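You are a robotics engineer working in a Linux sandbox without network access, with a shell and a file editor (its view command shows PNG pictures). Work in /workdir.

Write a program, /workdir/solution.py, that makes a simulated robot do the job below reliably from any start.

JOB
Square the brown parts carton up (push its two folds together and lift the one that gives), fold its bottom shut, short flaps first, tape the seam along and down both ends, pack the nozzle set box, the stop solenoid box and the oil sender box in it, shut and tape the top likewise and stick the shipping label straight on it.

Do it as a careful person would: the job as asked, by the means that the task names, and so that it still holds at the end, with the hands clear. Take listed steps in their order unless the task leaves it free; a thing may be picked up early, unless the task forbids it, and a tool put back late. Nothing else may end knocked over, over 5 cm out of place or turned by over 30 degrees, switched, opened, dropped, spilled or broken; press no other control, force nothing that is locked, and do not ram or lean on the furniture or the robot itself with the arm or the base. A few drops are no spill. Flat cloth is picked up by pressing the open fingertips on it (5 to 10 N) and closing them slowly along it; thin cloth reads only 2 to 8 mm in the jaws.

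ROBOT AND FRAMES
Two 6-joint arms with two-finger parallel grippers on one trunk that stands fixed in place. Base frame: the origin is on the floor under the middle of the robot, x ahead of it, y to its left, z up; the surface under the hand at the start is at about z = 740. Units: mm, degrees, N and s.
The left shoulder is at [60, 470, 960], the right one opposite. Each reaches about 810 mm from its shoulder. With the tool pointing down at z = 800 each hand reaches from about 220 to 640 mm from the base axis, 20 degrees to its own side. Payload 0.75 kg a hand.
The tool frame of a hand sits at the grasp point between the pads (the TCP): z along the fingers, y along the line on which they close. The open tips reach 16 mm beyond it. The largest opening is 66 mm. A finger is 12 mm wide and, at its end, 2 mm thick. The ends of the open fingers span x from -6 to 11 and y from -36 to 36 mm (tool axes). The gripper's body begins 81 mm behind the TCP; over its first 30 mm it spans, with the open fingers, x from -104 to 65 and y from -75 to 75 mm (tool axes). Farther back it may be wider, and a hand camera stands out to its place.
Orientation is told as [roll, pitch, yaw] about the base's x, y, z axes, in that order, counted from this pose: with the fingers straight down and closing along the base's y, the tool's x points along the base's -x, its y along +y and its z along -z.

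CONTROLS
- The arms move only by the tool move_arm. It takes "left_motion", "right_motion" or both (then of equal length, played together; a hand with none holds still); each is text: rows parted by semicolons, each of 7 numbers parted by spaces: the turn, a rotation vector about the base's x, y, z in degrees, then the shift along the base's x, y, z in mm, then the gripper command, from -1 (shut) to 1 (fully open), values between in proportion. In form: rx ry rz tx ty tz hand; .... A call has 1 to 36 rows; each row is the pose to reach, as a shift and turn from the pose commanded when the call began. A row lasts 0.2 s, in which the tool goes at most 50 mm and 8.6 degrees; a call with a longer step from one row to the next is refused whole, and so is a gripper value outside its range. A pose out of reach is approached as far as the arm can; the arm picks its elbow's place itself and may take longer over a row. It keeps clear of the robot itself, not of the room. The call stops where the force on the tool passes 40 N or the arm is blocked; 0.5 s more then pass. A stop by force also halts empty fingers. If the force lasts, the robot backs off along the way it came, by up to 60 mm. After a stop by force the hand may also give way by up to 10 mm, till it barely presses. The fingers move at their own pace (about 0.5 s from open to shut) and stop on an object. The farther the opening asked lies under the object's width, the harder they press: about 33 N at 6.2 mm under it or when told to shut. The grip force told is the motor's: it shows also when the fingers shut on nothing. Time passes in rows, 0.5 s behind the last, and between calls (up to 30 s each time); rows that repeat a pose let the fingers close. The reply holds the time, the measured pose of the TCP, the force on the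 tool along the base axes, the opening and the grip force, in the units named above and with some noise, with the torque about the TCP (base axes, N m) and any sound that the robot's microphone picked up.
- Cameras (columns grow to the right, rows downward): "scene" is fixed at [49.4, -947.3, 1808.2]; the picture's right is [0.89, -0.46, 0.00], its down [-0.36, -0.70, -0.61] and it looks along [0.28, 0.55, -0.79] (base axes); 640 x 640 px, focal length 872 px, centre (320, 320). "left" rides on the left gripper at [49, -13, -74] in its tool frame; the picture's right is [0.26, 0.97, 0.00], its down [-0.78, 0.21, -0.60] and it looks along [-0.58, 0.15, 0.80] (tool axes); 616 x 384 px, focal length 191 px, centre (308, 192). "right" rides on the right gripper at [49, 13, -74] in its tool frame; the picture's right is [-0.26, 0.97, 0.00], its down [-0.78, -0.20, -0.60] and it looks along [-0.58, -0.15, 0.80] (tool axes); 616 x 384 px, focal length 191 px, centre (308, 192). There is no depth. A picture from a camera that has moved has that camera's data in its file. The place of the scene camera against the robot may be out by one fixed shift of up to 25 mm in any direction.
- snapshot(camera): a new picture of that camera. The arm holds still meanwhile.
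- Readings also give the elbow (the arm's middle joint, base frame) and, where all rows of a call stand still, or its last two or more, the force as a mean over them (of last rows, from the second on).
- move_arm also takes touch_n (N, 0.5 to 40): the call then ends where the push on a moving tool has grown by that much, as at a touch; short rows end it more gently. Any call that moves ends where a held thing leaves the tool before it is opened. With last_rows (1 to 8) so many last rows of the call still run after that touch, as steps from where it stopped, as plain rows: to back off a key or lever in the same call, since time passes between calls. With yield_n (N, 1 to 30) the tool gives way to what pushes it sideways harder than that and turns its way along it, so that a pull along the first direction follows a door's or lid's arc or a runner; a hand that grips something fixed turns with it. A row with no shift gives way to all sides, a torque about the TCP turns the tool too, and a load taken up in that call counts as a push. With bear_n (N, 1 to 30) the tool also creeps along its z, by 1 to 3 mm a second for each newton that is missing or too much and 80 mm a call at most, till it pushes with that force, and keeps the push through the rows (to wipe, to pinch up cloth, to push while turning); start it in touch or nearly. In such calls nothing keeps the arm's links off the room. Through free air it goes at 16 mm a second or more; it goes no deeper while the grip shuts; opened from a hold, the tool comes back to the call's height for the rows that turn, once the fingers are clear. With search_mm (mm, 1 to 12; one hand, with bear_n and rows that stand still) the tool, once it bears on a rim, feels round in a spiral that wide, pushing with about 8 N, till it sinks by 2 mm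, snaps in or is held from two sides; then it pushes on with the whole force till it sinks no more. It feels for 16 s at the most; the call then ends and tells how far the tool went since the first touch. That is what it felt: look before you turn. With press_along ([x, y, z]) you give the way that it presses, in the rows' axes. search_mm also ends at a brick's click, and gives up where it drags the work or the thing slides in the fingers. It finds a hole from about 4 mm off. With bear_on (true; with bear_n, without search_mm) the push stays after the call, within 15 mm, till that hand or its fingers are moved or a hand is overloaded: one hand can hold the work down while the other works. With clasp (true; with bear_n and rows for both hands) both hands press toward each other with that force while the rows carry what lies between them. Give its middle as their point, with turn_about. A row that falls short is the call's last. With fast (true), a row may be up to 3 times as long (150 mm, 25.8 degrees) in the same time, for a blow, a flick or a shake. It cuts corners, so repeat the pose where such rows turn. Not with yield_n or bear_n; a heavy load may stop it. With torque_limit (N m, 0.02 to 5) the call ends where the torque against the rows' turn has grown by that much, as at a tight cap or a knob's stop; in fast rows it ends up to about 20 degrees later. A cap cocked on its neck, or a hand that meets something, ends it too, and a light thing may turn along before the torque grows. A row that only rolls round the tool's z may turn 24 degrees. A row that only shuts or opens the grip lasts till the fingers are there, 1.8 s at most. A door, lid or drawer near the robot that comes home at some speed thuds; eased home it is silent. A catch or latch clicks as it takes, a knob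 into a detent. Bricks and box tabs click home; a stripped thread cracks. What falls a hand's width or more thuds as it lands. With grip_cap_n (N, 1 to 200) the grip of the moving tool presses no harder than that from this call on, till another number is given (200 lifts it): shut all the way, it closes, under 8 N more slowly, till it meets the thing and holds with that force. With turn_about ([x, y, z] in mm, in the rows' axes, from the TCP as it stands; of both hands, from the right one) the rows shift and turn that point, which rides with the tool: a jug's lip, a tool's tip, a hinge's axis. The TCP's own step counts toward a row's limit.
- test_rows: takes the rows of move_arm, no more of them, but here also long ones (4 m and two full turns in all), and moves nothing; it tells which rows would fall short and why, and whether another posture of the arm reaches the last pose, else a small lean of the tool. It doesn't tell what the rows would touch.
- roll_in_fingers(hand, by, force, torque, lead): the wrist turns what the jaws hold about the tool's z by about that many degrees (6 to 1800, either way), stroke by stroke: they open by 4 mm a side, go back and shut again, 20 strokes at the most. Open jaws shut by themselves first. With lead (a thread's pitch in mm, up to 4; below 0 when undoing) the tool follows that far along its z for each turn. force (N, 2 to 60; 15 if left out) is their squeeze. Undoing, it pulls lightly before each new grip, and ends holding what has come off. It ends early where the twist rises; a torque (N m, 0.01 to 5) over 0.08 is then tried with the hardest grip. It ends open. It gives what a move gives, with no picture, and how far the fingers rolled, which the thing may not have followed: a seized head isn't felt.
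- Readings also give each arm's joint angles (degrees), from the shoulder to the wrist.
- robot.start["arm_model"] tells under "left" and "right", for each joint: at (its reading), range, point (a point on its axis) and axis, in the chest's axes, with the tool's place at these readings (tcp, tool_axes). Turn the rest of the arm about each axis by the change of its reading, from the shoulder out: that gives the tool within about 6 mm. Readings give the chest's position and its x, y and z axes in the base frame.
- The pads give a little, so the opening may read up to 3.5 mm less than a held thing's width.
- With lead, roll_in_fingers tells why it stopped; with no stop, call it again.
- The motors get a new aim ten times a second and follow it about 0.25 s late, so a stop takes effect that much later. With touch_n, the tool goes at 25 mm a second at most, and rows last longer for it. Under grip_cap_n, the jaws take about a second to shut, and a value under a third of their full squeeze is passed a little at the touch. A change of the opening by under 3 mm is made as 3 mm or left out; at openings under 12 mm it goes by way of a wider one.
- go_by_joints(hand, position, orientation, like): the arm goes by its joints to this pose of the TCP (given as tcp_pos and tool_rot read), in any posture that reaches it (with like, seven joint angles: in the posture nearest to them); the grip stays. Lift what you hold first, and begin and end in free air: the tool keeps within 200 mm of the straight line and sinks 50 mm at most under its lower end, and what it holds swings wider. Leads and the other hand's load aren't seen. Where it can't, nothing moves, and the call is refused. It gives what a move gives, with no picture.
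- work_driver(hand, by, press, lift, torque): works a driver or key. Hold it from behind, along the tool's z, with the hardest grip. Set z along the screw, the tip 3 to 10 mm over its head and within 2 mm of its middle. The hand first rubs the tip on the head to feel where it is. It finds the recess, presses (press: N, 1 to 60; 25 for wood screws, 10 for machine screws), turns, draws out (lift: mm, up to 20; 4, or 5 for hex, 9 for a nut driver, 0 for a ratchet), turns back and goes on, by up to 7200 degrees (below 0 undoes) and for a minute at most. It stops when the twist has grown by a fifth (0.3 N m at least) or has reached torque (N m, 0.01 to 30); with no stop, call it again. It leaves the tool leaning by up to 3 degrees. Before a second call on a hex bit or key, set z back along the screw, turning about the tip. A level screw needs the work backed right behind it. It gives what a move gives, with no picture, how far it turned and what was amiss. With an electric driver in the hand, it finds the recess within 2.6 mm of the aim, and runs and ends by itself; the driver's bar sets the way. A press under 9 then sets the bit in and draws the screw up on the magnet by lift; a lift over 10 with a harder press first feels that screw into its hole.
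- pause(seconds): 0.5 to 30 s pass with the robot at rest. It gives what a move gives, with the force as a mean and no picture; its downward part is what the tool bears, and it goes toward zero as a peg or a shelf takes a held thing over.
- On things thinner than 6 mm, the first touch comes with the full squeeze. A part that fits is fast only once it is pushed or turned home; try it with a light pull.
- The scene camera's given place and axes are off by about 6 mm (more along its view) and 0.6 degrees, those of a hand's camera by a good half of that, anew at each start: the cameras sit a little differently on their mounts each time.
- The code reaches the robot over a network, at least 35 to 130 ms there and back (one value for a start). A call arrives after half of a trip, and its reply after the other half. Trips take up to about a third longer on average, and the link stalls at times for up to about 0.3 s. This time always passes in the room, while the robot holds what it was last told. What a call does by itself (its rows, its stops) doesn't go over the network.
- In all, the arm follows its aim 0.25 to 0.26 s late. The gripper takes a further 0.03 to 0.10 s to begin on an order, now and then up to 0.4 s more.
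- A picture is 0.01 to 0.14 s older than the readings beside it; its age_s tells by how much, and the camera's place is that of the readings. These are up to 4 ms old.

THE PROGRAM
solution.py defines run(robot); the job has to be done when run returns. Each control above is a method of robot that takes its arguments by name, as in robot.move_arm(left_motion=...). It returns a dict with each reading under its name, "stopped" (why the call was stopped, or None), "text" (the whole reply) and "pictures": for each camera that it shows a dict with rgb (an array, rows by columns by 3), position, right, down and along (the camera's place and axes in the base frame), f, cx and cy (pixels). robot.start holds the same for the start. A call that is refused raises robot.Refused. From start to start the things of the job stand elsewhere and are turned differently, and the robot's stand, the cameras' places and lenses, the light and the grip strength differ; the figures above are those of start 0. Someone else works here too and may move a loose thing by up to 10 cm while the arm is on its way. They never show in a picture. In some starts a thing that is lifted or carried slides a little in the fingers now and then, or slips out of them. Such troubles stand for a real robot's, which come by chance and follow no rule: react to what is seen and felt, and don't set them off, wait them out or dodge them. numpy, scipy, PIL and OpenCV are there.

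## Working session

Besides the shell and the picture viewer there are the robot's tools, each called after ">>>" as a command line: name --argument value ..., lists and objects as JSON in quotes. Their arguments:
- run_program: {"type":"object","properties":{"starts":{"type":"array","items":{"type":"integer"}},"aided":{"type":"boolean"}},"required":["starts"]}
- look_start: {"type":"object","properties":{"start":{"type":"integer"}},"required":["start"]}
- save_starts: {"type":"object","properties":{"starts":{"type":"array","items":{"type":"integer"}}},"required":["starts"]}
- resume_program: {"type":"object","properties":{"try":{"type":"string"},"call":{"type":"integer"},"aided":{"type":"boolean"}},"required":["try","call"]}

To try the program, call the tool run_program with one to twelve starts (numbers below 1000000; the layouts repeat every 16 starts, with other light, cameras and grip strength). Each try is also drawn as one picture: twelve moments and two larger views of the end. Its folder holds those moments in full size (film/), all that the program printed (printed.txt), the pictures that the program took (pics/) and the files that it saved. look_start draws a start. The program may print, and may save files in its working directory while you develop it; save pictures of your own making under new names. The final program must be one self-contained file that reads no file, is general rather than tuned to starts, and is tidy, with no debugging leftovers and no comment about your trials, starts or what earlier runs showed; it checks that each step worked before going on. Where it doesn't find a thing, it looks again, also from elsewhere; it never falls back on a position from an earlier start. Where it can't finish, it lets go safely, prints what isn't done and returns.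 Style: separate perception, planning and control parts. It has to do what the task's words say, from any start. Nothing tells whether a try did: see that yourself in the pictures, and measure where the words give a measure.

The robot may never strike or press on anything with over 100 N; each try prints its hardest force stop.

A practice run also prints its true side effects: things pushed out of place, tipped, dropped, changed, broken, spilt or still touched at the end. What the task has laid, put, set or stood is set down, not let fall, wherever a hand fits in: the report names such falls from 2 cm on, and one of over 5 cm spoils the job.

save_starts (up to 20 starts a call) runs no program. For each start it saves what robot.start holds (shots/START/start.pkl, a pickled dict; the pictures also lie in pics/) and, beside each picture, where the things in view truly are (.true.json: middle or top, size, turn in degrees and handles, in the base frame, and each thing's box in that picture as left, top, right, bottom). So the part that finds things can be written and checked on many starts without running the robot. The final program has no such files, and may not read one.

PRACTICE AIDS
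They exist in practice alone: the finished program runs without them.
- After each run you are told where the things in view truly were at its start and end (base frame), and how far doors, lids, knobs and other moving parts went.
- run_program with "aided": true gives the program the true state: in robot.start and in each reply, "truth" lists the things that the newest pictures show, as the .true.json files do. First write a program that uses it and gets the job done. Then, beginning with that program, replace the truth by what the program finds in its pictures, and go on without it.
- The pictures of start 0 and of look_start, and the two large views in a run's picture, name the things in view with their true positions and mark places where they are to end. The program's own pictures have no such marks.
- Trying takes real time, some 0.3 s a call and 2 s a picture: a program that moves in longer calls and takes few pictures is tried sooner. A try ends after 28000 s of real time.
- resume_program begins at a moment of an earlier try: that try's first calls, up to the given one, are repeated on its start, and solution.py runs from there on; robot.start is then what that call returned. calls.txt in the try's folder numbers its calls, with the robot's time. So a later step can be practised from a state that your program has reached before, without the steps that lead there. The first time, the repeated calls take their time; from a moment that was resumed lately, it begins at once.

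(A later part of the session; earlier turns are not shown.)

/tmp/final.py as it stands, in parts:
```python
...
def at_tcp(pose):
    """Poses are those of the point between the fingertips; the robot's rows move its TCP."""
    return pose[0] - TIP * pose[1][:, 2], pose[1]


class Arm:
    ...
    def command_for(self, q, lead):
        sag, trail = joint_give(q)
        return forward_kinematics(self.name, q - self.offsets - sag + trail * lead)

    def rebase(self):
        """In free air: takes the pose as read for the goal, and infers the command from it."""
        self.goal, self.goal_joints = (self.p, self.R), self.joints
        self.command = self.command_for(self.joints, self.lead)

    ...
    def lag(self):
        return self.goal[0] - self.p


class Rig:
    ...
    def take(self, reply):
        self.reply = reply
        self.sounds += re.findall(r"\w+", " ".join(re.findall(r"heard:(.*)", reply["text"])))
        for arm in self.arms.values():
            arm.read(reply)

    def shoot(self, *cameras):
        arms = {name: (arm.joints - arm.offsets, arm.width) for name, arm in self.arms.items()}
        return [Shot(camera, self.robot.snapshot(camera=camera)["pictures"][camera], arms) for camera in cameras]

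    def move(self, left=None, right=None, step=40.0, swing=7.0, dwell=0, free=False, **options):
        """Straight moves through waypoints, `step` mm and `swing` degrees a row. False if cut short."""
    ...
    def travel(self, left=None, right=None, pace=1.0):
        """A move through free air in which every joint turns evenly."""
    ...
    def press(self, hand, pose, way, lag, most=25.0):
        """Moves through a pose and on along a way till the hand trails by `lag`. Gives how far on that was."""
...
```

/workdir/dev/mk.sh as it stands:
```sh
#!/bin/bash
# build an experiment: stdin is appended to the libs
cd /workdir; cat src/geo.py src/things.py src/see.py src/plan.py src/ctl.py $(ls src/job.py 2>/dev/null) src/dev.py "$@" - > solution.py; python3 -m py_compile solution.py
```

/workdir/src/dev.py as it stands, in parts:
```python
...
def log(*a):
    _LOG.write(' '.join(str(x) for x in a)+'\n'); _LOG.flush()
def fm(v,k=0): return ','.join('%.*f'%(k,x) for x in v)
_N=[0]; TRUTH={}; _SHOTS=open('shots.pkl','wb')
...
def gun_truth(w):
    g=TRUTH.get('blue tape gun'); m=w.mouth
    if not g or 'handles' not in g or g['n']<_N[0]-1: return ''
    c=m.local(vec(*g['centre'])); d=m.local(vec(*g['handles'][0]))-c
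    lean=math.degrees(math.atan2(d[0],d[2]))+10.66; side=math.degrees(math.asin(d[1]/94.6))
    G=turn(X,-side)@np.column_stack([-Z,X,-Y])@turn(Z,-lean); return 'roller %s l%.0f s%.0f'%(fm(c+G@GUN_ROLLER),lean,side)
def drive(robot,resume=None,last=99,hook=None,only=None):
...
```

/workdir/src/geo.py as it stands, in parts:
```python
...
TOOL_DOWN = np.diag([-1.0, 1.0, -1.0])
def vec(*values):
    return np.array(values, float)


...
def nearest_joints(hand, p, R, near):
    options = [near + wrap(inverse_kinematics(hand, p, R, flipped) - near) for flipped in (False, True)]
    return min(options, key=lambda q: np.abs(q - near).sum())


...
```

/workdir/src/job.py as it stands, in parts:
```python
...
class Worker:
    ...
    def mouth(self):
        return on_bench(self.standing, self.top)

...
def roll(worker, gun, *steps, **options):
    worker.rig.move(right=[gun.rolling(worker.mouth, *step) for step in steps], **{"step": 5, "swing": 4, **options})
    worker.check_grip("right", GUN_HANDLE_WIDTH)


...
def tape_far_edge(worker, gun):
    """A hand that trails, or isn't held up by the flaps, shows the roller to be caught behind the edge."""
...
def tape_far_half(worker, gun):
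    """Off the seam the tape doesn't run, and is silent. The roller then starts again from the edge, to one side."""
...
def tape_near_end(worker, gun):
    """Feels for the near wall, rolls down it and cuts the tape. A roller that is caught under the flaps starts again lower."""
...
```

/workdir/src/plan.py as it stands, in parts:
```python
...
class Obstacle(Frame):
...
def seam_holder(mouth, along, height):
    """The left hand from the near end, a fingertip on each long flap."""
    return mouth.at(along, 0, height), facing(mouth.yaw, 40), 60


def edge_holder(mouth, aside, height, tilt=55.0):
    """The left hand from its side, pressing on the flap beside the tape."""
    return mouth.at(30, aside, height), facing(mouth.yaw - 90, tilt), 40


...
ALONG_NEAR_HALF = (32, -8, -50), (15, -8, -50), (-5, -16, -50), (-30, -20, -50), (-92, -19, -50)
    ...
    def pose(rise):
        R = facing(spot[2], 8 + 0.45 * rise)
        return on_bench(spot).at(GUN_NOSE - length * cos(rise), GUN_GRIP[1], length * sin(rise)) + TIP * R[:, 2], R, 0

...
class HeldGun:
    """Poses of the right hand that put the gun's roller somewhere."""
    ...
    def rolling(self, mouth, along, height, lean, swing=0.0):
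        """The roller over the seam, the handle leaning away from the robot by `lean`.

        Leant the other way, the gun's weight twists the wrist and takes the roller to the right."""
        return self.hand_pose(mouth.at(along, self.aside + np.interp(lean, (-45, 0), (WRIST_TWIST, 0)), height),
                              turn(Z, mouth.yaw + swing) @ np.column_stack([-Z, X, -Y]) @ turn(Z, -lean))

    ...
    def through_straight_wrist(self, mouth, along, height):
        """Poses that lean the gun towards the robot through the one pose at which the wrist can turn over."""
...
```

```bash
cd /workdir; grep -n "class HeldGun" -A 95 src/plan.py; cat src/geo.py | sed -n 60,161p
```

```text
460:class HeldGun:
461-    """Poses of the right hand that put the gun's roller somewhere."""
462-
463-    def __init__(self, slip):
464-        origin, self.axes = gun_in_hand(slip)
465-        self.roller, self.aside = origin + self.axes @ GUN_ROLLER, 0.0
466-
467-    def hand_pose(self, roller, axes):
468-        R = axes @ self.axes.T
469-        return roller - R @ self.roller, R, 0
470-
471-    def rolling(self, mouth, along, height, lean, swing=0.0):
472-        """The roller over the seam, the handle leaning away from the robot by `lean`.
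473-
474-        Leant the other way, the gun's weight twists the wrist and takes the roller to the right."""
475-        return self.hand_pose(mouth.at(along, self.aside + np.interp(lean, (-45, 0), (WRIST_TWIST, 0)), height),
476-                              turn(Z, mouth.yaw + swing) @ np.column_stack([-Z, X, -Y]) @ turn(Z, -lean))
477-
478-    def beside(self, mouth, level=TABLE + 125):
479-        """Upright to the right of the carton, where the gun can be turned low over the table."""
480-        p, R, opening = self.rolling(mouth, 20, level - mouth.origin[2], 0)
481-        return p - 190 * mouth.y, R, opening
482-
483-    def through_straight_wrist(self, mouth, along, height):
484-        """Poses that lean the gun towards the robot through the one pose at which the wrist can turn over."""
485-        def bend(v):
486-            q = inverse_kinematics("right", *self.rolling(mouth, along, height, *v)[:2])
487-            return q[4] * cos(q[3]), q[4] * sin(q[3])
488-
489-        lean, swing = least_squares(bend, (-45, 0)).x
490-        return [self.rolling(mouth, along, height, lean + more, swing) for more in (15, 4, -4, -12)]
491-
492-
493-def gun_showings(mouth):
494-    """For the left camera to see the gun's face against the table, and then its edge along the seam: the gun's
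495-    ways there, and the camera's places."""
496-    gun = HeldGun(np.zeros(6))
497-    face = [gun.hand_pose(vec(616, -251, 864), turn(Z, 35))]
498-    edge = [gun.beside(mouth), gun.beside(mouth, mouth.origin[2] + 75), gun.rolling(mouth, 95, 75, 0)]
499-    return [(face, viewpoint("left", (490, -260, 860), -70, 40, 420)),
500-            (edge, viewpoint("left", mouth.at(105, 0, 130), mouth.yaw - 8, 50, 270))]
501-
502-
503-def tape_views(mouth):
504-    """Pairs of poses from which both ends of the carton and its seam are seen."""
505-    near_end, far_end = mouth.at(-HALF_LENGTH, 0, -40), mouth.at(HALF_LENGTH, 0, -40)
506-    return [dict(left=viewpoint("left", near_end, -60, 25, 370), right=viewpoint("right", far_end, 95, 35, 260)),
507-            dict(left=viewpoint("left", near_end, -20, 35, 260), right=viewpoint("right", far_end, 115, 40, 300))]
508-
509-
510-# ======================================================================================
511-# Planning: turning the carton over, and packing it
512-# ======================================================================================
513-
514-def clasper(bench, hand, along, height, gap, turned):
515-    """A shut hand, nearly level, on its own side wall. Both roll together to turn the carton end over end."""
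516-    side = -MIRROR[hand]
517-    R = tool_axes(-side * bench.y * cos(5) - Z * sin(5), side * bench.x)
518-    R = turn(R[:, 2], -side * (turned + 12)) @ R
519-    return bench.at(along, side * gap, height) - 3 * R[:, 0], R, 0
520-
521-
522-def end_grip(bench, depth, rise=0.0, pitch=0.0, opening=0.0):
523-    """The right hand astride the upper end wall of the tipped carton, `depth` past the flap's edge."""
524-    p = bench.at(depth - 118, 0, 2 * HALF_LENGTH + HALF_CARD + rise)
525-    return p, turn(bench.y, pitch) @ tool_axes(bench.x, -Z), opening
526-
527-
528-def upright_grip(pose, lift, opening=0.0):
529-    """That same grip once the carton stands on its bottom."""
530-    return on_bench(pose, UPRIGHT_TOP).at(HALF_LENGTH, 0, -19 + lift), facing(pose[2] + 90), opening
531-
532-
533-def righting_way(bench, goal):
534-    return [end_grip(bench, 82, 45), end_grip(bench, 110, 95, 35), end_grip(bench, 170, 65, 75),
535-            upright_grip(goal, 55), upright_grip(goal, 15)]
536-
537-
538-# The boxes lie side by side across the carton. For each: how far along it, and how far the hand leans to get there.
539-PLACES = {"nozzle set box": (-57, 22), "stop solenoid box": (53, -22), "oil sender box": (-3, 0)}
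540-PACKING_PITCH = -10
541-
542-
543-def packing_hold(name, pose, room):
544-    """The best way for the left hand to take a box such that it fits into the carton with it, and its cost."""
545-    holds = [Hold("left", *values, BOXES[name][1] / 6) for values in product((0, 180), PACKING_PITCH + vec(0, 7, -7), ROLLS)]
546-    return cheapest(holds, lambda hold: 0.7 * abs(hold.pitch - PACKING_PITCH) + 0.7 * abs(hold.roll),
547-                    lambda hold: grip_cost(name, pose, hold, room))
548-
549-
550-def in_carton(name, mouth, hold, lift, opening=0.0):
551-    """The last of the way down is along the fingers, which keeps the hand's body off the short flap's edge."""
552-    along, lean = PLACES[name]
553-    pose = (*mouth.at(along + sin(lean) * np.clip(lift, 0, 45), 0)[:2], mouth.yaw + 90)
554-    lift += 4 * HALF_CARD + BOXES[name][2] / 2 * abs(sin(lean))
555-    return box_grip(name, pose, Hold("left", 0, PACKING_PITCH, lean, hold.offset), lift=lift, opening=opening)
def from_rotvec(w):
    return cv2.Rodrigues(np.radians(w))[0]


def rotvec(R):
    return Rotation.from_matrix(R).as_rotvec(degrees=True)


def turn(axis, degrees):
    return from_rotvec(unit(axis) * degrees)


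def from_rpy(rpy):
    return Rotation.from_euler("xyz", rpy, degrees=True).as_matrix() @ TOOL_DOWN


def tool_axes(fingers, closing):
    """The tool's orientation with its z along `fingers` and its y as near as can be to `closing`."""
    z = unit(fingers)
    y = unit(closing - np.dot(closing, z) * z)
    return np.column_stack([np.cross(y, z), y, z])


class Frame:
    """A level frame: an origin and a heading."""

    def __init__(self, origin, yaw):
        self.origin, self.yaw = np.array(origin, float), yaw
        self.R = turn(Z, yaw)
        self.x, self.y = self.R[:, 0], self.R[:, 1]

    def at(self, x, y, z=0.0):
        return self.origin + self.R @ vec(x, y, z)

    def place(self, points):
        return self.origin + points @ self.R.T

    def local(self, points):
        return (points - self.origin) @ self.R


# ======================================================================================
# Arm model (poses are those of the point between the fingertips)
# ======================================================================================

HANDS = ("left", "right")
SHOULDER = {"left": vec(60, 470, 960), "right": vec(60, -470, 960)}
MIRROR = {"left": -1, "right": 1}
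UPPER_ARM, FOREARM, ELBOW_BEND = 305.9, 300.0, 11.31
TIP = 16.0
WRIST_TO_TIP = 199.8 + TIP
JOINT_RANGE = np.array([[-175, 175], [-104, 70], [2, 178], [-175, 175], [-105, 126], [-175, 175]], float)
FULL_OPENING = 66.0


def reach_left(hand, p, R):
    """How much farther the wrist could go from the shoulder."""
    return UPPER_ARM + FOREARM - norm(p - WRIST_TO_TIP * R[:, 2] - SHOULDER[hand])


def inverse_kinematics(hand, p, R, flipped=False):
    def corner(a, b, opposite):
        return math.acos(max(-1.0, min(1.0, (a * a + b * b - opposite * opposite) / (2 * a * b))))

    w = p - WRIST_TO_TIP * R[:, 2] - SHOULDER[hand]
    q1 = math.atan2(w[1], w[0])
    bend = math.radians(ELBOW_BEND)
    q2 = math.atan2(math.hypot(w[0], w[1]), w[2]) - corner(UPPER_ARM, norm(w), FOREARM) - bend
    q3 = math.pi - corner(UPPER_ARM, FOREARM, norm(w)) + bend
    M = (turn(Z, math.degrees(q1)) @ turn(Y, math.degrees(q2 + q3))).T @ R
    s, m = -1 if flipped else 1, MIRROR[hand]
    q4 = math.atan2(s * M[1, 2], s * M[0, 2])
    q5 = s * math.acos(max(-1.0, min(1.0, M[2, 2])))
    q6 = math.atan2(s * M[2, 1], -s * M[2, 0])
    return np.degrees([m * q1, q2, q3, m * q4, q5, m * q6])


def easy_joints(hand, p, R):
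    """Of the wrist's two ways to a pose, the one in which the forearm is twisted less."""
    q = inverse_kinematics(hand, p, R)
    return q if -125 < q[3] < (125 if q[4] < 45 else 150) else inverse_kinematics(hand, p, R, True)


def nearest_joints(hand, p, R, near):
    options = [near + wrap(inverse_kinematics(hand, p, R, flipped) - near) for flipped in (False, True)]
    return min(options, key=lambda q: np.abs(q - near).sum())


def forward_kinematics(hand, q):
    m = MIRROR[hand]
    R = turn(Z, m * q[0]) @ turn(Y, q[1])
    elbow = SHOULDER[hand] + R @ vec(sin(ELBOW_BEND), 0, cos(ELBOW_BEND)) * UPPER_ARM
    R = R @ turn(Y, q[2])
    wrist = elbow + R[:, 2] * FOREARM
    R = R @ turn(Z, m * q[3]) @ turn(Y, q[4]) @ turn(Z, m * q[5])
    return wrist + R[:, 2] * WRIST_TO_TIP, R


def joint_give(q):
    """Per joint: how far it sags off its command, and how far friction lets it trail (degrees)."""
    lever = abs(UPPER_ARM * sin(q[1] + ELBOW_BEND) + FOREARM * sin(q[1] + q[2])) / 400
    return vec(0, 1.15 * lever, 0.4, 0, -0.13, 0), vec(0.22, 0.35 + 0.7 * lever, 0.55, 0.25, 0.3, 0.27)
```

```bash
cd /workdir; sed -n 325,360p src/job.py; grep -n "def plan_carry" -B 28 -A 42 src/plan.py
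```

```text
                grab_gun(worker)
                lay_gun(worker, spot)
            else:
                hang_gun(worker, side)
                lay_hanging_gun(worker, spot)


def clear_space(worker, space):
    """Also moves the boxes that would be hard to get at once the carton stands beside them."""
    for name in sorted(BOXES, key=lambda name: -worker.poses[name][1]):
        pose, later = worker.poses[name], worker.room(name, worker.packing_place)
        if in_the_way(name, pose, space) or packing_hold(name, pose, later)[1] > 40:
            move_box(worker, name, parking_cost(name, space, later))
    if in_the_way(GUN, worker.poses[GUN], space):
        move_gun(worker, gun_parking(worker.poses[GUN], space))


# ======================================================================================
# The job: squaring the carton up
# ======================================================================================

def slide_flat_carton(worker):
    """Makes room, and slides the flat carton to where both hands can get at its folds."""
    rig, arms, place = worker.rig, worker.rig.arms, squaring_place(worker.poses)
    for attempt in attempts("the flat carton doesn't slide to its place", 8):
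        start, tolerance = worker.poses[CARTON], 8 * 1.2 ** attempt
        clear_space(worker, np.vstack([squaring_space(start, place), work_space(worker.taping_place, worker.packing_place)]))
        if near(start, place, tolerance, tolerance / 2.5):
            return
        ways, end = sliding_stroke(start, place, worker.room(CARTON))
        with worker.careful():
            worker.hop(**{hand: raised(hand, lifted(way[0], 130), 0) for hand, way in ways.items()})
            worker.confirm(CARTON, *ways)
            rig.move(free=True, **{hand: lifted(way[0], 12) for hand, way in ways.items()})
            depths = {hand: rig.press(hand, way[0], -Z, 4) for hand, way in ways.items()}
            rig.move(step=15, dwell=2, **{hand: [lifted(pose, -depths[hand]) for pose in way] for hand, way in ways.items()})
277-    cost = strain(hold.hand, grips[0]) + strain(hold.hand, grips[1]) / 2
278-    if cost > 90:
279-        return 4 * cost
280-    points = np.vstack([hand_points(grip) for grip in grips])
281-    return cost + 7 * crowding(points, room, 10) + 3 * max(0.0, TABLE + 4 - points[:, 2].min())
282-
283-
284-def holds_for(name, pose, room, hand):
285-    """For each way round, the best hold on a box, with its cost."""
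286-    def skew(hold):
287-        twist = abs(wrap(hold.flip, 180))
288-        span = width / (cos(twist) * cos(hold.roll)) + 12 * sin(twist)
289-        return 0.15 * abs(hold.pitch) + 0.7 * abs(hold.roll) + 0.2 * abs(hold.offset) + 0.5 * twist + 4 * max(0.0, span - 55)
290-
291-    length, width = BOXES[name][1:3]
292-    leans = product((0, -14, 14, -27, 27), range(-45, 46, 15), ROLLS, (0, -length / 5, length / 5))
293-    return [cheapest([Hold(hand, flip + twist, *rest) for twist, *rest in leans], skew,
294-                     lambda hold: grip_cost(name, pose, hold, room)) for flip in (0, 180)]
295-
296-
297-def carrying_places(name, start, end, hold):
298-    """Poses of a box from start to end, turning the way that the wrist can."""
299-    joints = [inverse_kinematics(hold.hand, *box_grip(name, pose, hold._replace(roll=0))[:2]) for pose in (start, end)]
300-    twist = np.diff([MIRROR[hold.hand] * (q[0] - q[5]) for q in joints])[0]
301-    change = vec(*(end - start)[:2], twist + wrap(end[2] - start[2] - twist))
302-    return [start + change * share for share in np.linspace(0, 1, 9)]
303-
304-
305:def plan_carry(name, start, room, spot_cost):
306-    """A hold and a spot for a box: what costs least of taking it, carrying it, setting it down and having it there.
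307-
308-    A box that the left hand can't get at is brought to it by the right one. An outstretched arm keeps it low."""
309-    def way_strain(hold, spot):
310-        places = carrying_places(name, start, vec(*spot), hold)
311-        return max(strain(hold.hand, box_grip(name, place, hold._replace(roll=0), lift=22)) for place in places)
312-
313-    def heaving(hold, spot):
314-        far = np.interp(norm(start[:2] - SHOULDER[hand][:2]), (640, 680), (0, 0.5))
315-        return far and far * (carrying_way(name, start, vec(*spot), hold, room)[0][0][2] - TABLE - 50).clip(0)
316-
317-    @functools.lru_cache(None)
318-    def cost_there(spot):
319-        tight = 4 * crowding(box_points(name, spot), room, 22)
320-        return tight + (100 if tight > 100 else spot_cost(spot) if hand == "left" else packing_hold(name, spot, room)[1])
321-
322-    holds = {hand: holds_for(name, start, room, hand) for hand in HANDS}
323-    hand = min(HANDS, key=lambda hand: min(cost for _, cost in holds[hand]) + 25 * (hand == "right"))
324-    spots = product(range(280, 581, 30), range(-120, 361, 30), range(-180, 180, 45))
325-    (hold, _), spot = cheapest(product(holds[hand], spots),
326-                               lambda o: o[0][1] + 0.02 * norm(start[:2] - o[1][:2]) + 0.02 * abs(wrap(start[2] - o[1][2])),
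327-                               lambda o: way_strain(o[0][0], o[1]),
328-                               lambda o: grip_cost(name, o[1], o[0][0]._replace(roll=0), room),
329-                               lambda o: cost_there(o[1]),
330-                               lambda o: heaving(o[0][0], o[1]))[0]
331-    return hold, vec(*spot)
332-
333-
334-def carrying_way(name, start, end, hold, room):
335-    """Hand poses from the lift to above the spot, as low as the room allows."""
336-    places = carrying_places(name, start, end, hold)
337-    for lift in (22, 65, 100, 205):
338-        way = [box_grip(name, place, hold._replace(roll=0), lift=lift, opening=0) for place in places]
339-        points = [box_points(name, place, lift) for place in places] + [hand_points(pose) for pose in way]
340-        if all(obstacle.distance(np.vstack(points)) > 8 for obstacle in room[2:]):
341-            break
342-    return [raised(hold.hand, pose, 0) for pose in way]
343-
344-
345-def parking_cost(name, space, room):
346-    """A spot has to be clear of a space, and is the better the more easily the box can be packed from there."""
347-    def cost(spot):
```

```bash
cd /workdir; grep -l go_by_joints runs/*/calls.txt 2>/dev/null | head; grep -rl go_by_joints --include=*.py . | head; ls runs | tail -5; ls runs/166_start163; awk '/== ck14/,/== ck15/' runs/166_start163/log.txt | cut -c1-220 | grep -v "SND.*rip$" | head -90
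```

```text
166_start172
166_start174
167_start165
168_start165
169_start163
calls.txt
ck0.pkl
ck1.pkl
ck10.pkl
ck11.pkl
ck12.pkl
ck13.pkl
ck14.pkl
ck15.pkl
ck16.pkl
ck17.pkl
ck2.pkl
ck3.pkl
ck4.pkl
ck5.pkl
ck6.pkl
ck7.pkl
ck8.pkl
ck9.pkl
film
film.png
log.txt
pics
printed.txt
shots.pkl
solution.py
== ck14 @486 t=778.9 tape_seam
#490 locate tape 446,-386,-4 err -5,-1,1
#494 glance tape right 446,-387,-5 err -5,-2,-0
#509 find_held_gun 1,-4,4,-1,1,-3 
#513 press l lag14 depth14 F23
#520 press l lag14 depth14 F17
#530 press r lag10 depth23 F8
  SND#532 rip, snap
#552 locate tape 456,-386,-5,1 err -6,-1,1
#556 sees_standing 361,-70,-19,97,84,88,89 true 367,-68,-19 b90 f90 l90 r90 w89
#560 locate tape 456,-386,-5 err -6,-1,1
#564 glance tape right 457,-387,-7 err -5,-2,-1
#583 find_held_gun 2,-4,7,-1,3,-2 
#587 press l lag14 depth14 F18
#594 press l lag14 depth14 F17
  STOP#596 None ["right hand out of reach, approached as far as the arm can: row 3 (row 3: the arm can't take that pose from this posture; short by 20.0 mm and 6.0 degrees)"]
  STOP#597 None ["right hand out of reach, approached as far as the arm can: row 1 (row 1: the arm can't take that pose from this posture; short by 12.0 mm and 4.0 degrees)"]
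  IKWARN#597 right [ 62.  -9. 127. -85.   1. 217.] 281
  STOP#598 None ["right hand out of reach, approached as far as the arm can: row 1 (row 1: the arm can't take that pose from this posture; short by 7.0 mm and 1.0 degrees)"]
  IKWARN#598 right [ 62. -10. 127. -51.  -1. 182.] 282
  STOP#599 None ["right hand out of reach, approached as far as the arm can: row 4 (row 4: the arm can't take that pose from this posture; short by 4.0 mm and 1.0 degrees)"]
  STOP#600 None ["right hand out of reach, approached as far as the arm can: row 1 (row 1: the arm can't take that pose from this posture; short by 11.0 mm and 2.0 degrees)"]
#600 press r lag10 depth10 F-1
  IKWARN#600 right [ 65. -10. 128. 228.   0. -96.] 285
  STOP#601 None ["right hand out of reach, approached as far as the arm can: row 3 (row 3: the arm can't take that pose from this posture; short by 6.0 mm and 1.0 degrees)"]
  IKWARN#601 right [ 68.  -9. 128. -67.   1. 201.] 286
  IKWARN#603 right [ 86.   2. 115. -60.  29. 230.] 230
  SND#604 snap
#623 locate tape 469,-386,354,1 err -5,-1,1
#627 sees_standing 363,-73,-19,84,104,88,125 true 370,-71,-19 b90 f90 l90 r90 w89
#631 locate tape 469,-386,-6 err -5,-1,1
#635 glance tape right 469,-387,-8 err -5,-2,-1
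#650 find_held_gun -0,-4,4,-1,1,-2 
#654 press l lag14 depth14 F16
#661 press l lag14 depth14 F15
#670 press r lag10 depth24 F8
  SND#672 snap
#692 locate tape 478,-388,353,1 err -5,-1,1
#696 sees_standing 365,-75,-20,84,97,118,86 true 372,-73,-19 b90 f90 l90 r90 w89
#700 locate tape 478,-388,353 err -5,-1,1
#704 glance tape right 478,-389,351 err -5,-2,-1
#722 find_held_gun 3,-4,6,-1,4,-2 
#726 press l lag14 depth14 F18
#733 press l lag14 depth14 F16
  STOP#735 None ["right hand out of reach, approached as far as the arm can: row 3 (row 3: the arm can't take that pose from this posture; short by 20.0 mm and 6.0 degrees)"]
  STOP#736 None ["right hand out of reach, approached as far as the arm can: row 1 (row 1: the arm can't take that pose from this posture; short by 13.0 mm and 4.0 degrees)"]
  IKWARN#736 right [ 61.  -9. 127. -78.   1. 209.] 282
  IKWARN#738 right [ 96.  12. 115. -83.  48. 241.] 229
  IKWARN#739 right [104.  19. 109. -82.  59. 239.] 206
#740 press r lag10 depth10 F4
  IKWARN#740 right [101.  18. 111. -84.  57. 241.] 215
  IKWARN#741 right [101.  19. 112. -85.  57. 242.] 217
  IKWARN#742 right [104.  20. 109. -83.  59. 241.] 209
#743 press r lag10 depth10 F5
  IKWARN#743 right [101.  19. 112. -85.  57. 243.] 218
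  IKWARN#744 right [101.  20. 113. -86.  56. 245.] 221
  IKWARN#745 right [ 85.   2. 117. -62.  27. 234.] 238
  SND#746 snap
#765 locate tape 487,-387,351,1 err -6,-2,0
#769 sees_standing 368,-80,-20,108,119,118,85 true 374,-78,-19 b90 f90 l90 r90 w89
#774 is_taped True 
== ck15 @774 t=1353.4 stick_label
```

```bash
cd /workdir; sed -n 425,459p src/plan.py; sed -n 1,5p runs/166_start163/calls.txt | cut -c1-200
```

```text
def tail_grip(pose, side, lean, back=0.0):
    """Across the end of the handle. Once the gun hangs from there, its plate is towards the back of the hand."""
    swing, pitch, roll = lean
    R = turn(on_bench(pose).x, roll) @ facing(pose[2] + 90 - 90 * side + swing, pitch)
    level = GUN_LEVEL - TIP - 2 + 2 * side + 20 * abs(sin(roll))
    return on_bench(pose, level).at(GUN_TAIL, side * GUN_GRIP[1]) - back * R[:, 2], R, 50


def tail_lean(pose, side, room):
    def trouble(lean):
        grips = [tail_grip(pose, side, lean, back) for back in (0, 60)]
        return sum(strain("right", grip) + 2 * crowding(hand_points(grip), room, 10) for grip in grips)

    leans = product((-20, 0, 20), range(-30, 31, 10), range(-30, 31, 10))
    return cheapest(leans, lambda lean: 0.5 * abs(lean[0]) + 0.2 * abs(lean[1] + 10) + 0.4 * abs(lean[2]), trouble)[0]


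def laying_way(spot):
    """The hanging gun meets the table with its nose, and the hand draws the handle back and down round that."""
    def pose(rise):
        R = facing(spot[2], 8 + 0.45 * rise)
        return on_bench(spot).at(GUN_NOSE - length * cos(rise), GUN_GRIP[1], length * sin(rise)) + TIP * R[:, 2], R, 0

    length = GUN_NOSE - GUN_TAIL
    return [pose(rise) for rise in (90, 75, 60, 45, 30, 15, 5)]


def gun_parking(pose, space):
    """The nearest place to the right at which the gun is out of the way."""
    spots = [pose - (0, shift, 0) for shift in range(40, 301, 20)]
    return next((spot for spot in spots if not in_the_way(GUN, spot, space, 35)), spots[-1])


1 2.2 s move_arm
2 2.3 s snapshot
3 2.4 s snapshot
4 2.5 s snapshot
5 3.7 s move_arm
```

```bash
cd /workdir; awk '/== ck14/,/== ck15/' runs/166_start163/log.txt | grep -E "SND|press|find_held" | cut -c1-80 | tr '\n' ';'; echo; cat runs/169_start163/log.txt | cut -c1-160 | head -70; grep -n -E "^(ROUND_NEAR_EDGE|ALONG_NEAR_HALF|NEAR_WALL|NEAR_LEAN|WRIST_TWIST)|def over_far_edge|def cutting_way" -A 3 src/plan.py | head -60
```

```text
#509 find_held_gun 1,-4,4,-1,1,-3 ;#513 press l lag14 depth14 F23;  SND#515 rip, snap, rip, snap, rip;  SND#516 rip, rip;  SND#517 rip, rip;#520 press l lag14 depth14 F17;  SND#524 rip, rip, rip, rip, rip;  SND#525 rip, rip;  SND#528 rip;#530 press r lag10 depth23 F8;  SND#532 rip, snap;#583 find_held_gun 2,-4,7,-1,3,-2 ;#587 press l lag14 depth14 F18;  SND#589 rip, snap, rip, snap, rip;  SND#590 rip, rip;  SND#591 rip, rip;#594 press l lag14 depth14 F17;#600 press r lag10 depth10 F-1;  SND#602 snap, rip, rip;  SND#604 snap;#650 find_held_gun -0,-4,4,-1,1,-2 ;#654 press l lag14 depth14 F16;  SND#656 rip, snap, rip, snap, rip;  SND#657 rip, rip;  SND#658 rip, rip;#661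 press l lag14 depth14 F15;  SND#665 rip, rip, rip, rip, rip;  SND#666 rip, rip;  SND#667 rip;  SND#668 rip;#670 press r lag10 depth24 F8;  SND#671 rip;  SND#672 snap;#722 find_held_gun 3,-4,6,-1,4,-2 ;#726 press l lag14 depth14 F18;  SND#728 rip, rip;  SND#729 rip, rip;  SND#730 rip, rip;#733 press l lag14 depth14 F16;  SND#737 rip, rip, rip;  SND#738 rip;#740 press r lag10 depth10 F4;#743 press r lag10 depth10 F5;  SND#746 snap;
== ck14 @486 t=963.8 f
#490 press l lag14 depth14 F19
  SND#492 rip
(100, -40) roller 122,-2,-47 l8 s-0 lag -9,4,2 ['rip']
(92, -40) roller 122,-2,-48 l6 s-0 lag -11,4,2 []
(86, -40) roller 121,-2,-51 l4 s-0 lag -11,4,3 []
(80, -40) roller 121,-1,-51 l2 s-1 lag -11,5,1 []
(74, -40) roller 122,-5,-52 l0 s-0 lag -13,6,0 []
(74, -33) roller 123,-2,-46 l-0 s-0 lag -12,5,1 []
(74, -26) roller 123,-2,-40 l-0 s-0 lag -12,5,2 []
  SND#506 rip
(74, -18) roller 123,-2,-32 l-0 s-0 lag -12,5,2 ['rip']
(78, -12) roller 122,-2,-24 l1 s-0 lag -9,5,2 []
  SND#510 rip, rip
  SND#511 rip, rip
#514 press l lag14 depth14 F14
n11 read 49,-6,0,115,47,23,89 goal 49,-6,115,43,24,92
n4 read 70,-10,0,137,41,-22,84 goal 70,-9,137,38,-21,85
n6 read 80,5,0,120,84,-42,59 goal 79,5,120,84,-39,58
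  SND#518 rip, rip, rip, rip, rip
n33 read 96,11,0,114,96,-53,59 goal 96,12,115,95,-50,62
== ck15 @518 t=1013.9 END
386:ALONG_NEAR_HALF = (32, -8, -50), (15, -8, -50), (-5, -16, -50), (-30, -20, -50), (-92, -19, -50)
387:ROUND_NEAR_EDGE = (-108, -16, -50), (-118, -9, -53), (-126, 0, -56)
388:NEAR_WALL, NEAR_LEAN, WRIST_TWIST = -117, -58, 9
389-HANGING_LEVEL = TABLE + 350
390-
391-
392:def over_far_edge(berth):
393-    """Off the far wall and down on to the top, passing the edge wider by `berth`."""
394-    top, landing = 22 + berth / 2, 92 - berth / 2
395-    return (100 + berth, 5, 10), (100 + berth, top, 5), (landing + 2, top - 2, 0), (landing, -3, 0), (landing - 27, -3, 0)
--
398:def cutting_way(along, height):
399-    """From the end of the strip: the gun tilts on to its blade and leaves the wall."""
400-    return (along, height - 3, -44), (along - 4, height - 9, -32), (along - 41, height - 21, -24)
401-
```

```bash
cd /workdir; cp -r src src_bak_169; sed -n 1,12p runs/169_start163/solution.py >/dev/null; awk '/^def run\(robot\)/{c++} c>=2' runs/169_start163/solution.py | head -5; tail -32 runs/169_start163/solution.py
```

```text
def run(robot):
    def f(w):
        rig=w.rig; rig.take(robot.start); [a.rebase() for a in rig.arms.values()]; w.right.opening=0
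        w.standing=vec(361,-70,-19,97,84,88,89); gun=HeldGun(vec(2,-4,7,-1,3,-2)); mouth=w.mouth
        rig.travel(left=seam_holder(mouth, -30, 85))
        if best is None or d<best[0]: best=(d,run,k)
    log('resume',best); return best[1:]
def edge_trace(pics=True):
    """after each roll or press of the gun: lag, true roller, sounds"""
    global roll
    roll0=roll
    def roll(w,gun,*steps,**o):
        n=len(w.rig.sounds); roll0(w,gun,*steps,**o)
        if o.get('free'): return
        if pics: w.rig.shoot('scene')
        g=gun_truth(w).split()
        log('  ROLL %s lag %s > %s %s'%(fm(steps[-1][:2]),fm((w.right.lag()@w.mouth.R)[::2]),g[1]+g[2]+g[3] if g else '',''.join(x[0].upper() for x in w.rig.sounds[n:])))
def run(robot):
    def f(w):
        rig=w.rig; rig.take(robot.start); [a.rebase() for a in rig.arms.values()]; w.right.opening=0
        w.standing=vec(361,-70,-19,97,84,88,89); gun=HeldGun(vec(2,-4,7,-1,3,-2)); mouth=w.mouth
        rig.travel(left=seam_holder(mouth, -30, 85))
        rig.move(left=seam_holder(mouth, -30, 50), free=True)
        rig.move(left=seam_holder(mouth, -30, 5), step=8)
        rig.press("left", seam_holder(mouth, -30, 0), -Z, 14)
        roll(w, gun, (140, 40, 10), (130, -40, 10), step=25, free=True)
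        for s in ((100,-40),(92,-40),(86,-40),(80,-40),(74,-40),(74,-33),(74,-26),(74,-18),(78,-12)):
            n=len(rig.sounds); roll(w,gun,(*s,10)); rig.shoot('scene'); log(s,gun_truth(w),'lag',fm(w.right.lag()@mouth.R),rig.sounds[n:])
        tape_far_edge(w,gun); tape_far_half(w,gun)
        send=Rig.send
        def g(s,rows,o):
            try: return send(s,rows,o)
            finally:
                if 'right' in rows: log('n%d'%len(rows['right']),'read',fm(s.reply['right_joint angles']),'goal',fm(s.right.goal_joints))
        Rig.send=g
        tape_near_half(w,gun)
    drive(robot,resume=('166_start163',14),last=14,only=[f])
```

```bash
cd /workdir; dev/mk.sh <<'EOF'
def by_joints(rig,hand,pose,q):
    arm=rig.arms[hand]; arm.lead=np.clip(arm.lead+(q-arm.goal_joints)/0.12,-1,1)
    p,R=at_tcp(arm.command_for(q,arm.lead)); like=q-arm.offsets
    t=rig.reply['t']
    rep=rig.robot.go_by_joints(hand=hand,position=[float(v) for v in p],orientation=[float(v) for v in Rotation.from_matrix(R@TOOL_DOWN.T).as_euler('xyz',degrees=True)],like=[float(v) for v in (*like[:2],0,*like[2:])])
    _N[0]+=1; rig.take(rep); arm.rebase(); log('BYJ dt %.1f'%(rep['t']-t),rep['text'][:300].replace('\n',' | '),'goal',fm(q),'read',fm(arm.joints),'err',fm(arm.p-pose[0]))
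def run(robot):
    def f(w):
        rig=w.rig; rig.take(robot.start); [a.rebase() for a in rig.arms.values()]; w.right.opening=0
        w.standing=vec(361,-70,-19,97,84,88,89); gun=HeldGun(vec(2,-4,7,-1,3,-2)); mouth=w.mouth
        rig.travel(left=seam_holder(mouth, -30, 85))
        rig.move(left=seam_holder(mouth, -30, 50), free=True)
        rig.move(left=seam_holder(mouth, -30, 5), step=8)
        rig.press("left", seam_holder(mouth, -30, 0), -Z, 14)
        roll(w, gun, (140, 40, 10), (130, -40, 10), step=25, free=True)
        for s in ([(100,-40,10),(74,-40,10)],[(74,-18,10),(78,-12,10)]):
            n=len(rig.sounds); roll(w,gun,*s); rig.shoot('scene'); log(s,gun_truth(w),'lag',fm(w.right.lag()@mouth.R),rig.sounds[n:])
        tape_far_edge(w,gun); tape_far_half(w,gun)
        rig.move(left=[seam_holder(mouth, -35, 15), seam_holder(mouth, -70, 70)], step=15, free=True)
        rig.move(left=[edge_holder(mouth, 150, 70), edge_holder(mouth, 100, 50), edge_holder(mouth, 45, 30)], free=True)
        rig.press("left", edge_holder(mouth, 45, 0), -Z, 14)
        over = gun.through_straight_wrist(mouth, 25, 36)
        rig.move(right=[gun.rolling(mouth, 25, 36, 0), gun.rolling(mouth, 25, 36, -15), over[0]], step=20, swing=5, free=True)
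        q=w.right.goal_joints
        for o in over: q=nearest_joints('right',*o[:2],q); log(fm(q))
        rig.shoot('scene'); log(gun_truth(w))
        try: by_joints(rig,'right',over[-1],q)
        except robot.Refused as e: log('REFUSED',e)
        rig.shoot('scene'); log(gun_truth(w))
        roll(w, gun, (32, 22, -55), step=20, free=True)
        roll(w, gun, *ALONG_NEAR_HALF)
        tape_near_end(w,gun)
    drive(robot,resume=('166_start163',14),last=14,only=[f])
EOF
```

```text
(no output)
```

>>> resume_program --try "166_start163" --call 583 --aided true

```text
start 163: the program ran to its end; ended at 1029 s after 29 calls; force stops 0; side effects: pk gun is still touched; picture: runs/170_start163/film.png
truly, at the start (base frame, mm): brown parts carton middle [437.0, -37.0, 742.0], turned -67.0 degrees; nozzle set box middle [332.0, 293.0, 756.0], turned 116.0 degrees; brown parts carton inside top [396.0, -55.0, 813.0], turned -67.0 degrees; stop solenoid box middle [436.0, 280.0, 762.0], turned -118.0 degrees; oil sender box middle [577.0, 84.0, 760.0], turned 177.0 degrees; shipping label middle [570.0, 246.0, 815.0], turned -113.0 degrees; brown parts carton left bottom flap middle [349.0, -43.0, 748.0], turned to 0.0 degrees (shut 90.0, open 0.0); brown parts carton front bottom flap middle [357.0, -72.0, 742.0], turned to 0.0 degrees (shut 90.0, open 0.0); brown parts carton back bottom flap middle [413.0, -200.0, 751.0], turned to 0.0 degrees (shut 90.0, open 0.0); brown parts carton left wall middle [425.0, -10.0, 748.0], turned to 2.0 degrees (shut 90.0, open 0.0); brown parts carton back wall middle [492.0, -166.0, 751.0], turned to 178.0 degrees (shut 90.0, open 0.0); brown parts carton left top flap middle [500.0, 23.0, 748.0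], turned to 0.0 degrees (shut 90.0, open 0.0); brown parts carton front top flap middle [516.0, -3.0, 742.0], turned to 0.0 degrees (shut 90.0, open 0.0); label feeder middle [601.0, 233.0, 777.0], turned -113.0 degrees; brown parts carton back top flap middle [571.0, -131.0, 751.0], turned to 0.0 degrees (shut 90.0, open 0.0); blue tape gun middle [439.0, -383.0, 769.0], turned -1.0 degrees
truly, at the end (base frame, mm): brown parts carton middle [393.0, -3.0, 792.0], turned -20.0 degrees; shipping label middle [570.0, 246.0, 815.0], turned -113.0 degrees; blue tape gun middle [203.0, -14.0, 1052.0], turned -21.0 degrees; brown parts carton front top flap middle [381.0, -37.0, 843.0], turned to 90.3 degrees (shut 90.0, open 0.0); brown parts carton right top flap middle [431.0, -94.0, 839.0], turned to 90.0 degrees (shut 90.0, open 0.0); brown parts carton left top flap middle [308.0, -48.0, 839.0], turned to 90.0 degrees (shut 90.0, open 0.0); brown parts carton back top flap middle [358.0, -105.0, 843.0], turned to 90.1 degrees (shut 90.0, open 0.0); brown parts carton right wall middle [465.0, -106.0, 792.0], turned to 88.8 degrees (shut 90.0, open 0.0); brown parts carton front bottom flap middle [381.0, -37.0, 742.0], turned to 90.0 degrees (shut 90.0, open 0.0); brown parts carton left wall middle [274.0, -36.0, 792.0], turned to 88.8 degrees (shut 90.0, open 0.0); brown parts carton back wall middle [346.0, -139.0, 792.0], turned to 91.2 degrees (shut 90.0, open 0.0); label feeder middle [601.0, 233.0, 777.0], turned -113.0 degrees; leaflet middle [799.0, -112.0, 873.0], turned -94.0 degrees
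truly, parts that move: brown parts carton left bottom flap turns from 90 (shut) to 0 (open) degrees: 0 at the start, 0 to 0 on the way, 0 at the end; brown parts carton front bottom flap turns from 90 (shut) to 0 (open) degrees: 0 at the start, 0 to 90 on the way, 90 at the end; brown parts carton back bottom flap turns from 90 (shut) to 0 (open) degrees: 0 at the start, 0 to 0 on the way, 0 at the end; brown parts carton left wall turns from 90 (shut) to 0 (open) degrees: 2 at the start, 2 to 88.8 on the way, 88.8 at the end; brown parts carton back wall turns from 90 (shut) to 0 (open) degrees: 178 at the start, 91.2 to 178 on the way, 91.2 at the end; brown parts carton left top flap turns from 90 (shut) to 0 (open) degrees: 0 at the start, 0 to 90 on the way, 90 at the end; brown parts carton front top flap turns from 90 (shut) to 0 (open) degrees: 0 at the start, 0 to 90.3 on the way, 90.3 at the end; brown parts carton back top flap turns from 90 (shut) to 0 (open) degrees: 0 at the start, 0 to 90.3 on the way, 90.1 at the end
```

```bash
cd /workdir; cat runs/170_start163/log.txt | cut -c1-520
```

```text
== ck14 @486 t=963.8 f
#490 press l lag14 depth14 F20
  SND#492 rip, snap, rip
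[(100, -40, 10), (74, -40, 10)] roller 123,-4,-54 l-0 s-0 lag -12,6,2 ['rip', 'snap', 'rip']
  SND#494 snap, rip
[(74, -18, 10), (78, -12, 10)] roller 123,-3,-28 l0 s-0 lag -9,5,5 ['snap', 'rip']
  SND#496 rip, rip
  SND#497 rip, rip
#500 press l lag14 depth14 F15
49,-6,115,43,24,92
57,-10,125,41,7,88
64,-11,131,40,-7,87
70,-9,137,38,-21,85
roller 16,24,29 l-25 s-11
BYJ dt 1.8 t: 999.8 | left_tcp_pos: [397.3, -34.0, 846.9] | left_tool_rot: [-0.7, -52.8, -108.3] | left_ft_force: [-0.9, 1.2, 16.0] | left_moment: [-0.01, 0.41, -0.14] | left_gripper_width: 39.8 | left_finger_force: 0.1 | left_joint angles: [42.2, 48.5, 0.0, 70.6, 62.8, 55.4, -102.2] | left_elbow: [256.0, 292.0, 1113.8] | right goal 70,-9,137,38,-21,85 read 70,-8,137,38,-20,87 err -1,-1,-11
roller 25,7,16 l-52 s-17
  SND#506 rip, rip, rip, rip
  SND#507 rip, rip
  SND#509 rip
#511 press r lag10 depth21 F8
  SND#513 rip, snap
== ck15 @515 t=1029.2 END
```

```bash
cd /workdir; grep -n "GUN_" src/things.py | head -20; grep -n "def tape_gun" -A 22 src/things.py; ls runs/170_start163/pics | head -20; cat dev/vis.py | head -40
```

```text
14:GUN_LEVEL, GUN_ROLLER, GUN_ROLL, GUN_GRIP = 769.0, vec(141.5, -52, 0), vec(37, 7, 0), vec(-40, -17.5, 0)
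15:GUN_HANDLE_WIDTH, GUN_TAIL, GUN_NOSE = 24.0, -128.0, 150.0
81:GUN_PARTS = [("blue", block((-153, -23), (-30, -5), (-15, 15))),
82:             ("card", rod(GUN_ROLL - 24 * Z, GUN_ROLL + 24 * Z, 54.5, 20)),
84:GUN_PLATE = np.array([(x, y, z) for x, y in ((-39, -34), (142, -52), (147, -45), (70, 26), (-39, 22))
89:    return on_table(GUN_PARTS, *v, GUN_LEVEL)
95:    return on_table([(colour, placed(solid, 0, over)) for colour, solid in GUN_PARTS + [(None, GUN_PLATE)]], *v, GUN_LEVEL - 2)
101:    return slip[:3] - axes @ GUN_GRIP - TIP * Z, axes
105:    return [(colour, placed(solid, *gun_in_hand(slip))) for colour, solid in GUN_PARTS + [(None, GUN_PLATE)]]
640_scene.json
640_scene.png
647_scene.json
647_scene.png
649_scene.json
649_scene.png
656_scene.json
656_scene.png
658_scene.json
658_scene.png
import pickle,json,glob,sys,time,os
for _n in ('geo','things','see','plan'): exec(compile(open('/workdir/src/%s.py'%_n).read(),_n+'.py','exec'))
np.set_printoptions(precision=1,suppress=True,linewidth=170)
def load(run):
    out=[]
    with open(f'/workdir/runs/{run}/shots.pkl','rb') as f:
        while True:
            try: n,c,d,arms,T=pickle.load(f)
            except EOFError: return out
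            d['rgb']=cv2.imdecode(d['rgb'],1); s=Shot(c,d,arms); s.n=n; s.T=T; out.append(s)
def alltruth(S):
    T={}
    for s in S: T.update(s.T)
    return T
def draw(P,parts,err=None,scale=1,hid=True,im=None,col=None):
    if im is None:
        im=cv2.resize(P.rgb[:,:,::-1].clip(0,255).astype(np.uint8),None,fx=scale,fy=scale,interpolation=cv2.INTER_CUBIC)
        if hid:
            cs,_=cv2.findContours(P.hidden,cv2.RETR_LIST,cv2.CHAIN_APPROX_SIMPLE); cv2.drawContours(im,[(c*scale).astype(np.int32) for c in cs],-1,(255,0,255),1)
    if parts:
        a,b,bl,pts,nr,cols=outline_samples(P,parts,err,3)
        for c in set(cols):
            k=cols==c; off,seen=edge_offsets(P,c,pts[k],nr[k],3)
            for p,o,s in zip(pts[k],off,seen):
                if np.abs(p).max()<3000: cv2.circle(im,tuple(pixel((p+.5)*scale-.5).tolist()),10,col or ((0,255,0) if abs(o)<2.5 else (0,0,255) if s else (255,128,0)),-1,cv2.LINE_AA,4)
    return im
def tile(ims,cols,out='/tmp/m.png',scale=1):
    h=max(i.shape[0] for i in ims); w=max(i.shape[1] for i in ims)
    ims=[np.pad(i,((0,h-i.shape[0]),(0,w-i.shape[1]),(0,0))) for i in ims]
    while len(ims)%cols: ims.append(ims[0]*0)
    im=np.vstack([np.hstack(ims[i:i+cols]) for i in range(0,len(ims),cols)])
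    cv2.imwrite(out,cv2.resize(im,None,fx=scale,fy=scale,interpolation=cv2.INTER_AREA))
pv=lambda t:vec(*t['centre'][:2],t['yaw'])
def ck(run,i):
    import types
    exec(compile(open('/workdir/src/ctl.py').read(),'ctl.py','exec'),globals())
    M=sys.modules['sol']=types.ModuleType('sol')
    for k,c in list(globals().items()):
        if isinstance(c,type): setattr(M,k,c)
    return types.SimpleNamespace(**pickle.load(open(f'/workdir/runs/{run}/ck{i}.pkl','rb')))
```

```bash
cd /workdir; python3 - <<'EOF'
import cv2,numpy as np
ims=[cv2.imread('runs/170_start163/pics/%s_scene.png'%n) for n in ('647','649')]
ims=[cv2.resize(i[150:400,230:480],None,fx=2.4,fy=2.4,interpolation=cv2.INTER_CUBIC) for i in ims]
cv2.imwrite('/tmp/m.png',np.hstack(ims))
EOF
ls runs/170_start163/pics runs/170_start163/film
```

```text
runs/170_start163/film:
00_964s.png
01_964s.png
02_964s.png
03_975s.png
04_975s.png
05_977s.png
06_977s.png
07_998s.png
08_998s.png
09_1000s.png
10_1000s.png
11_1029s.png

runs/170_start163/pics:
640_scene.json
640_scene.png
647_scene.json
647_scene.png
649_scene.json
649_scene.png
656_scene.json
656_scene.png
658_scene.json
658_scene.png
```

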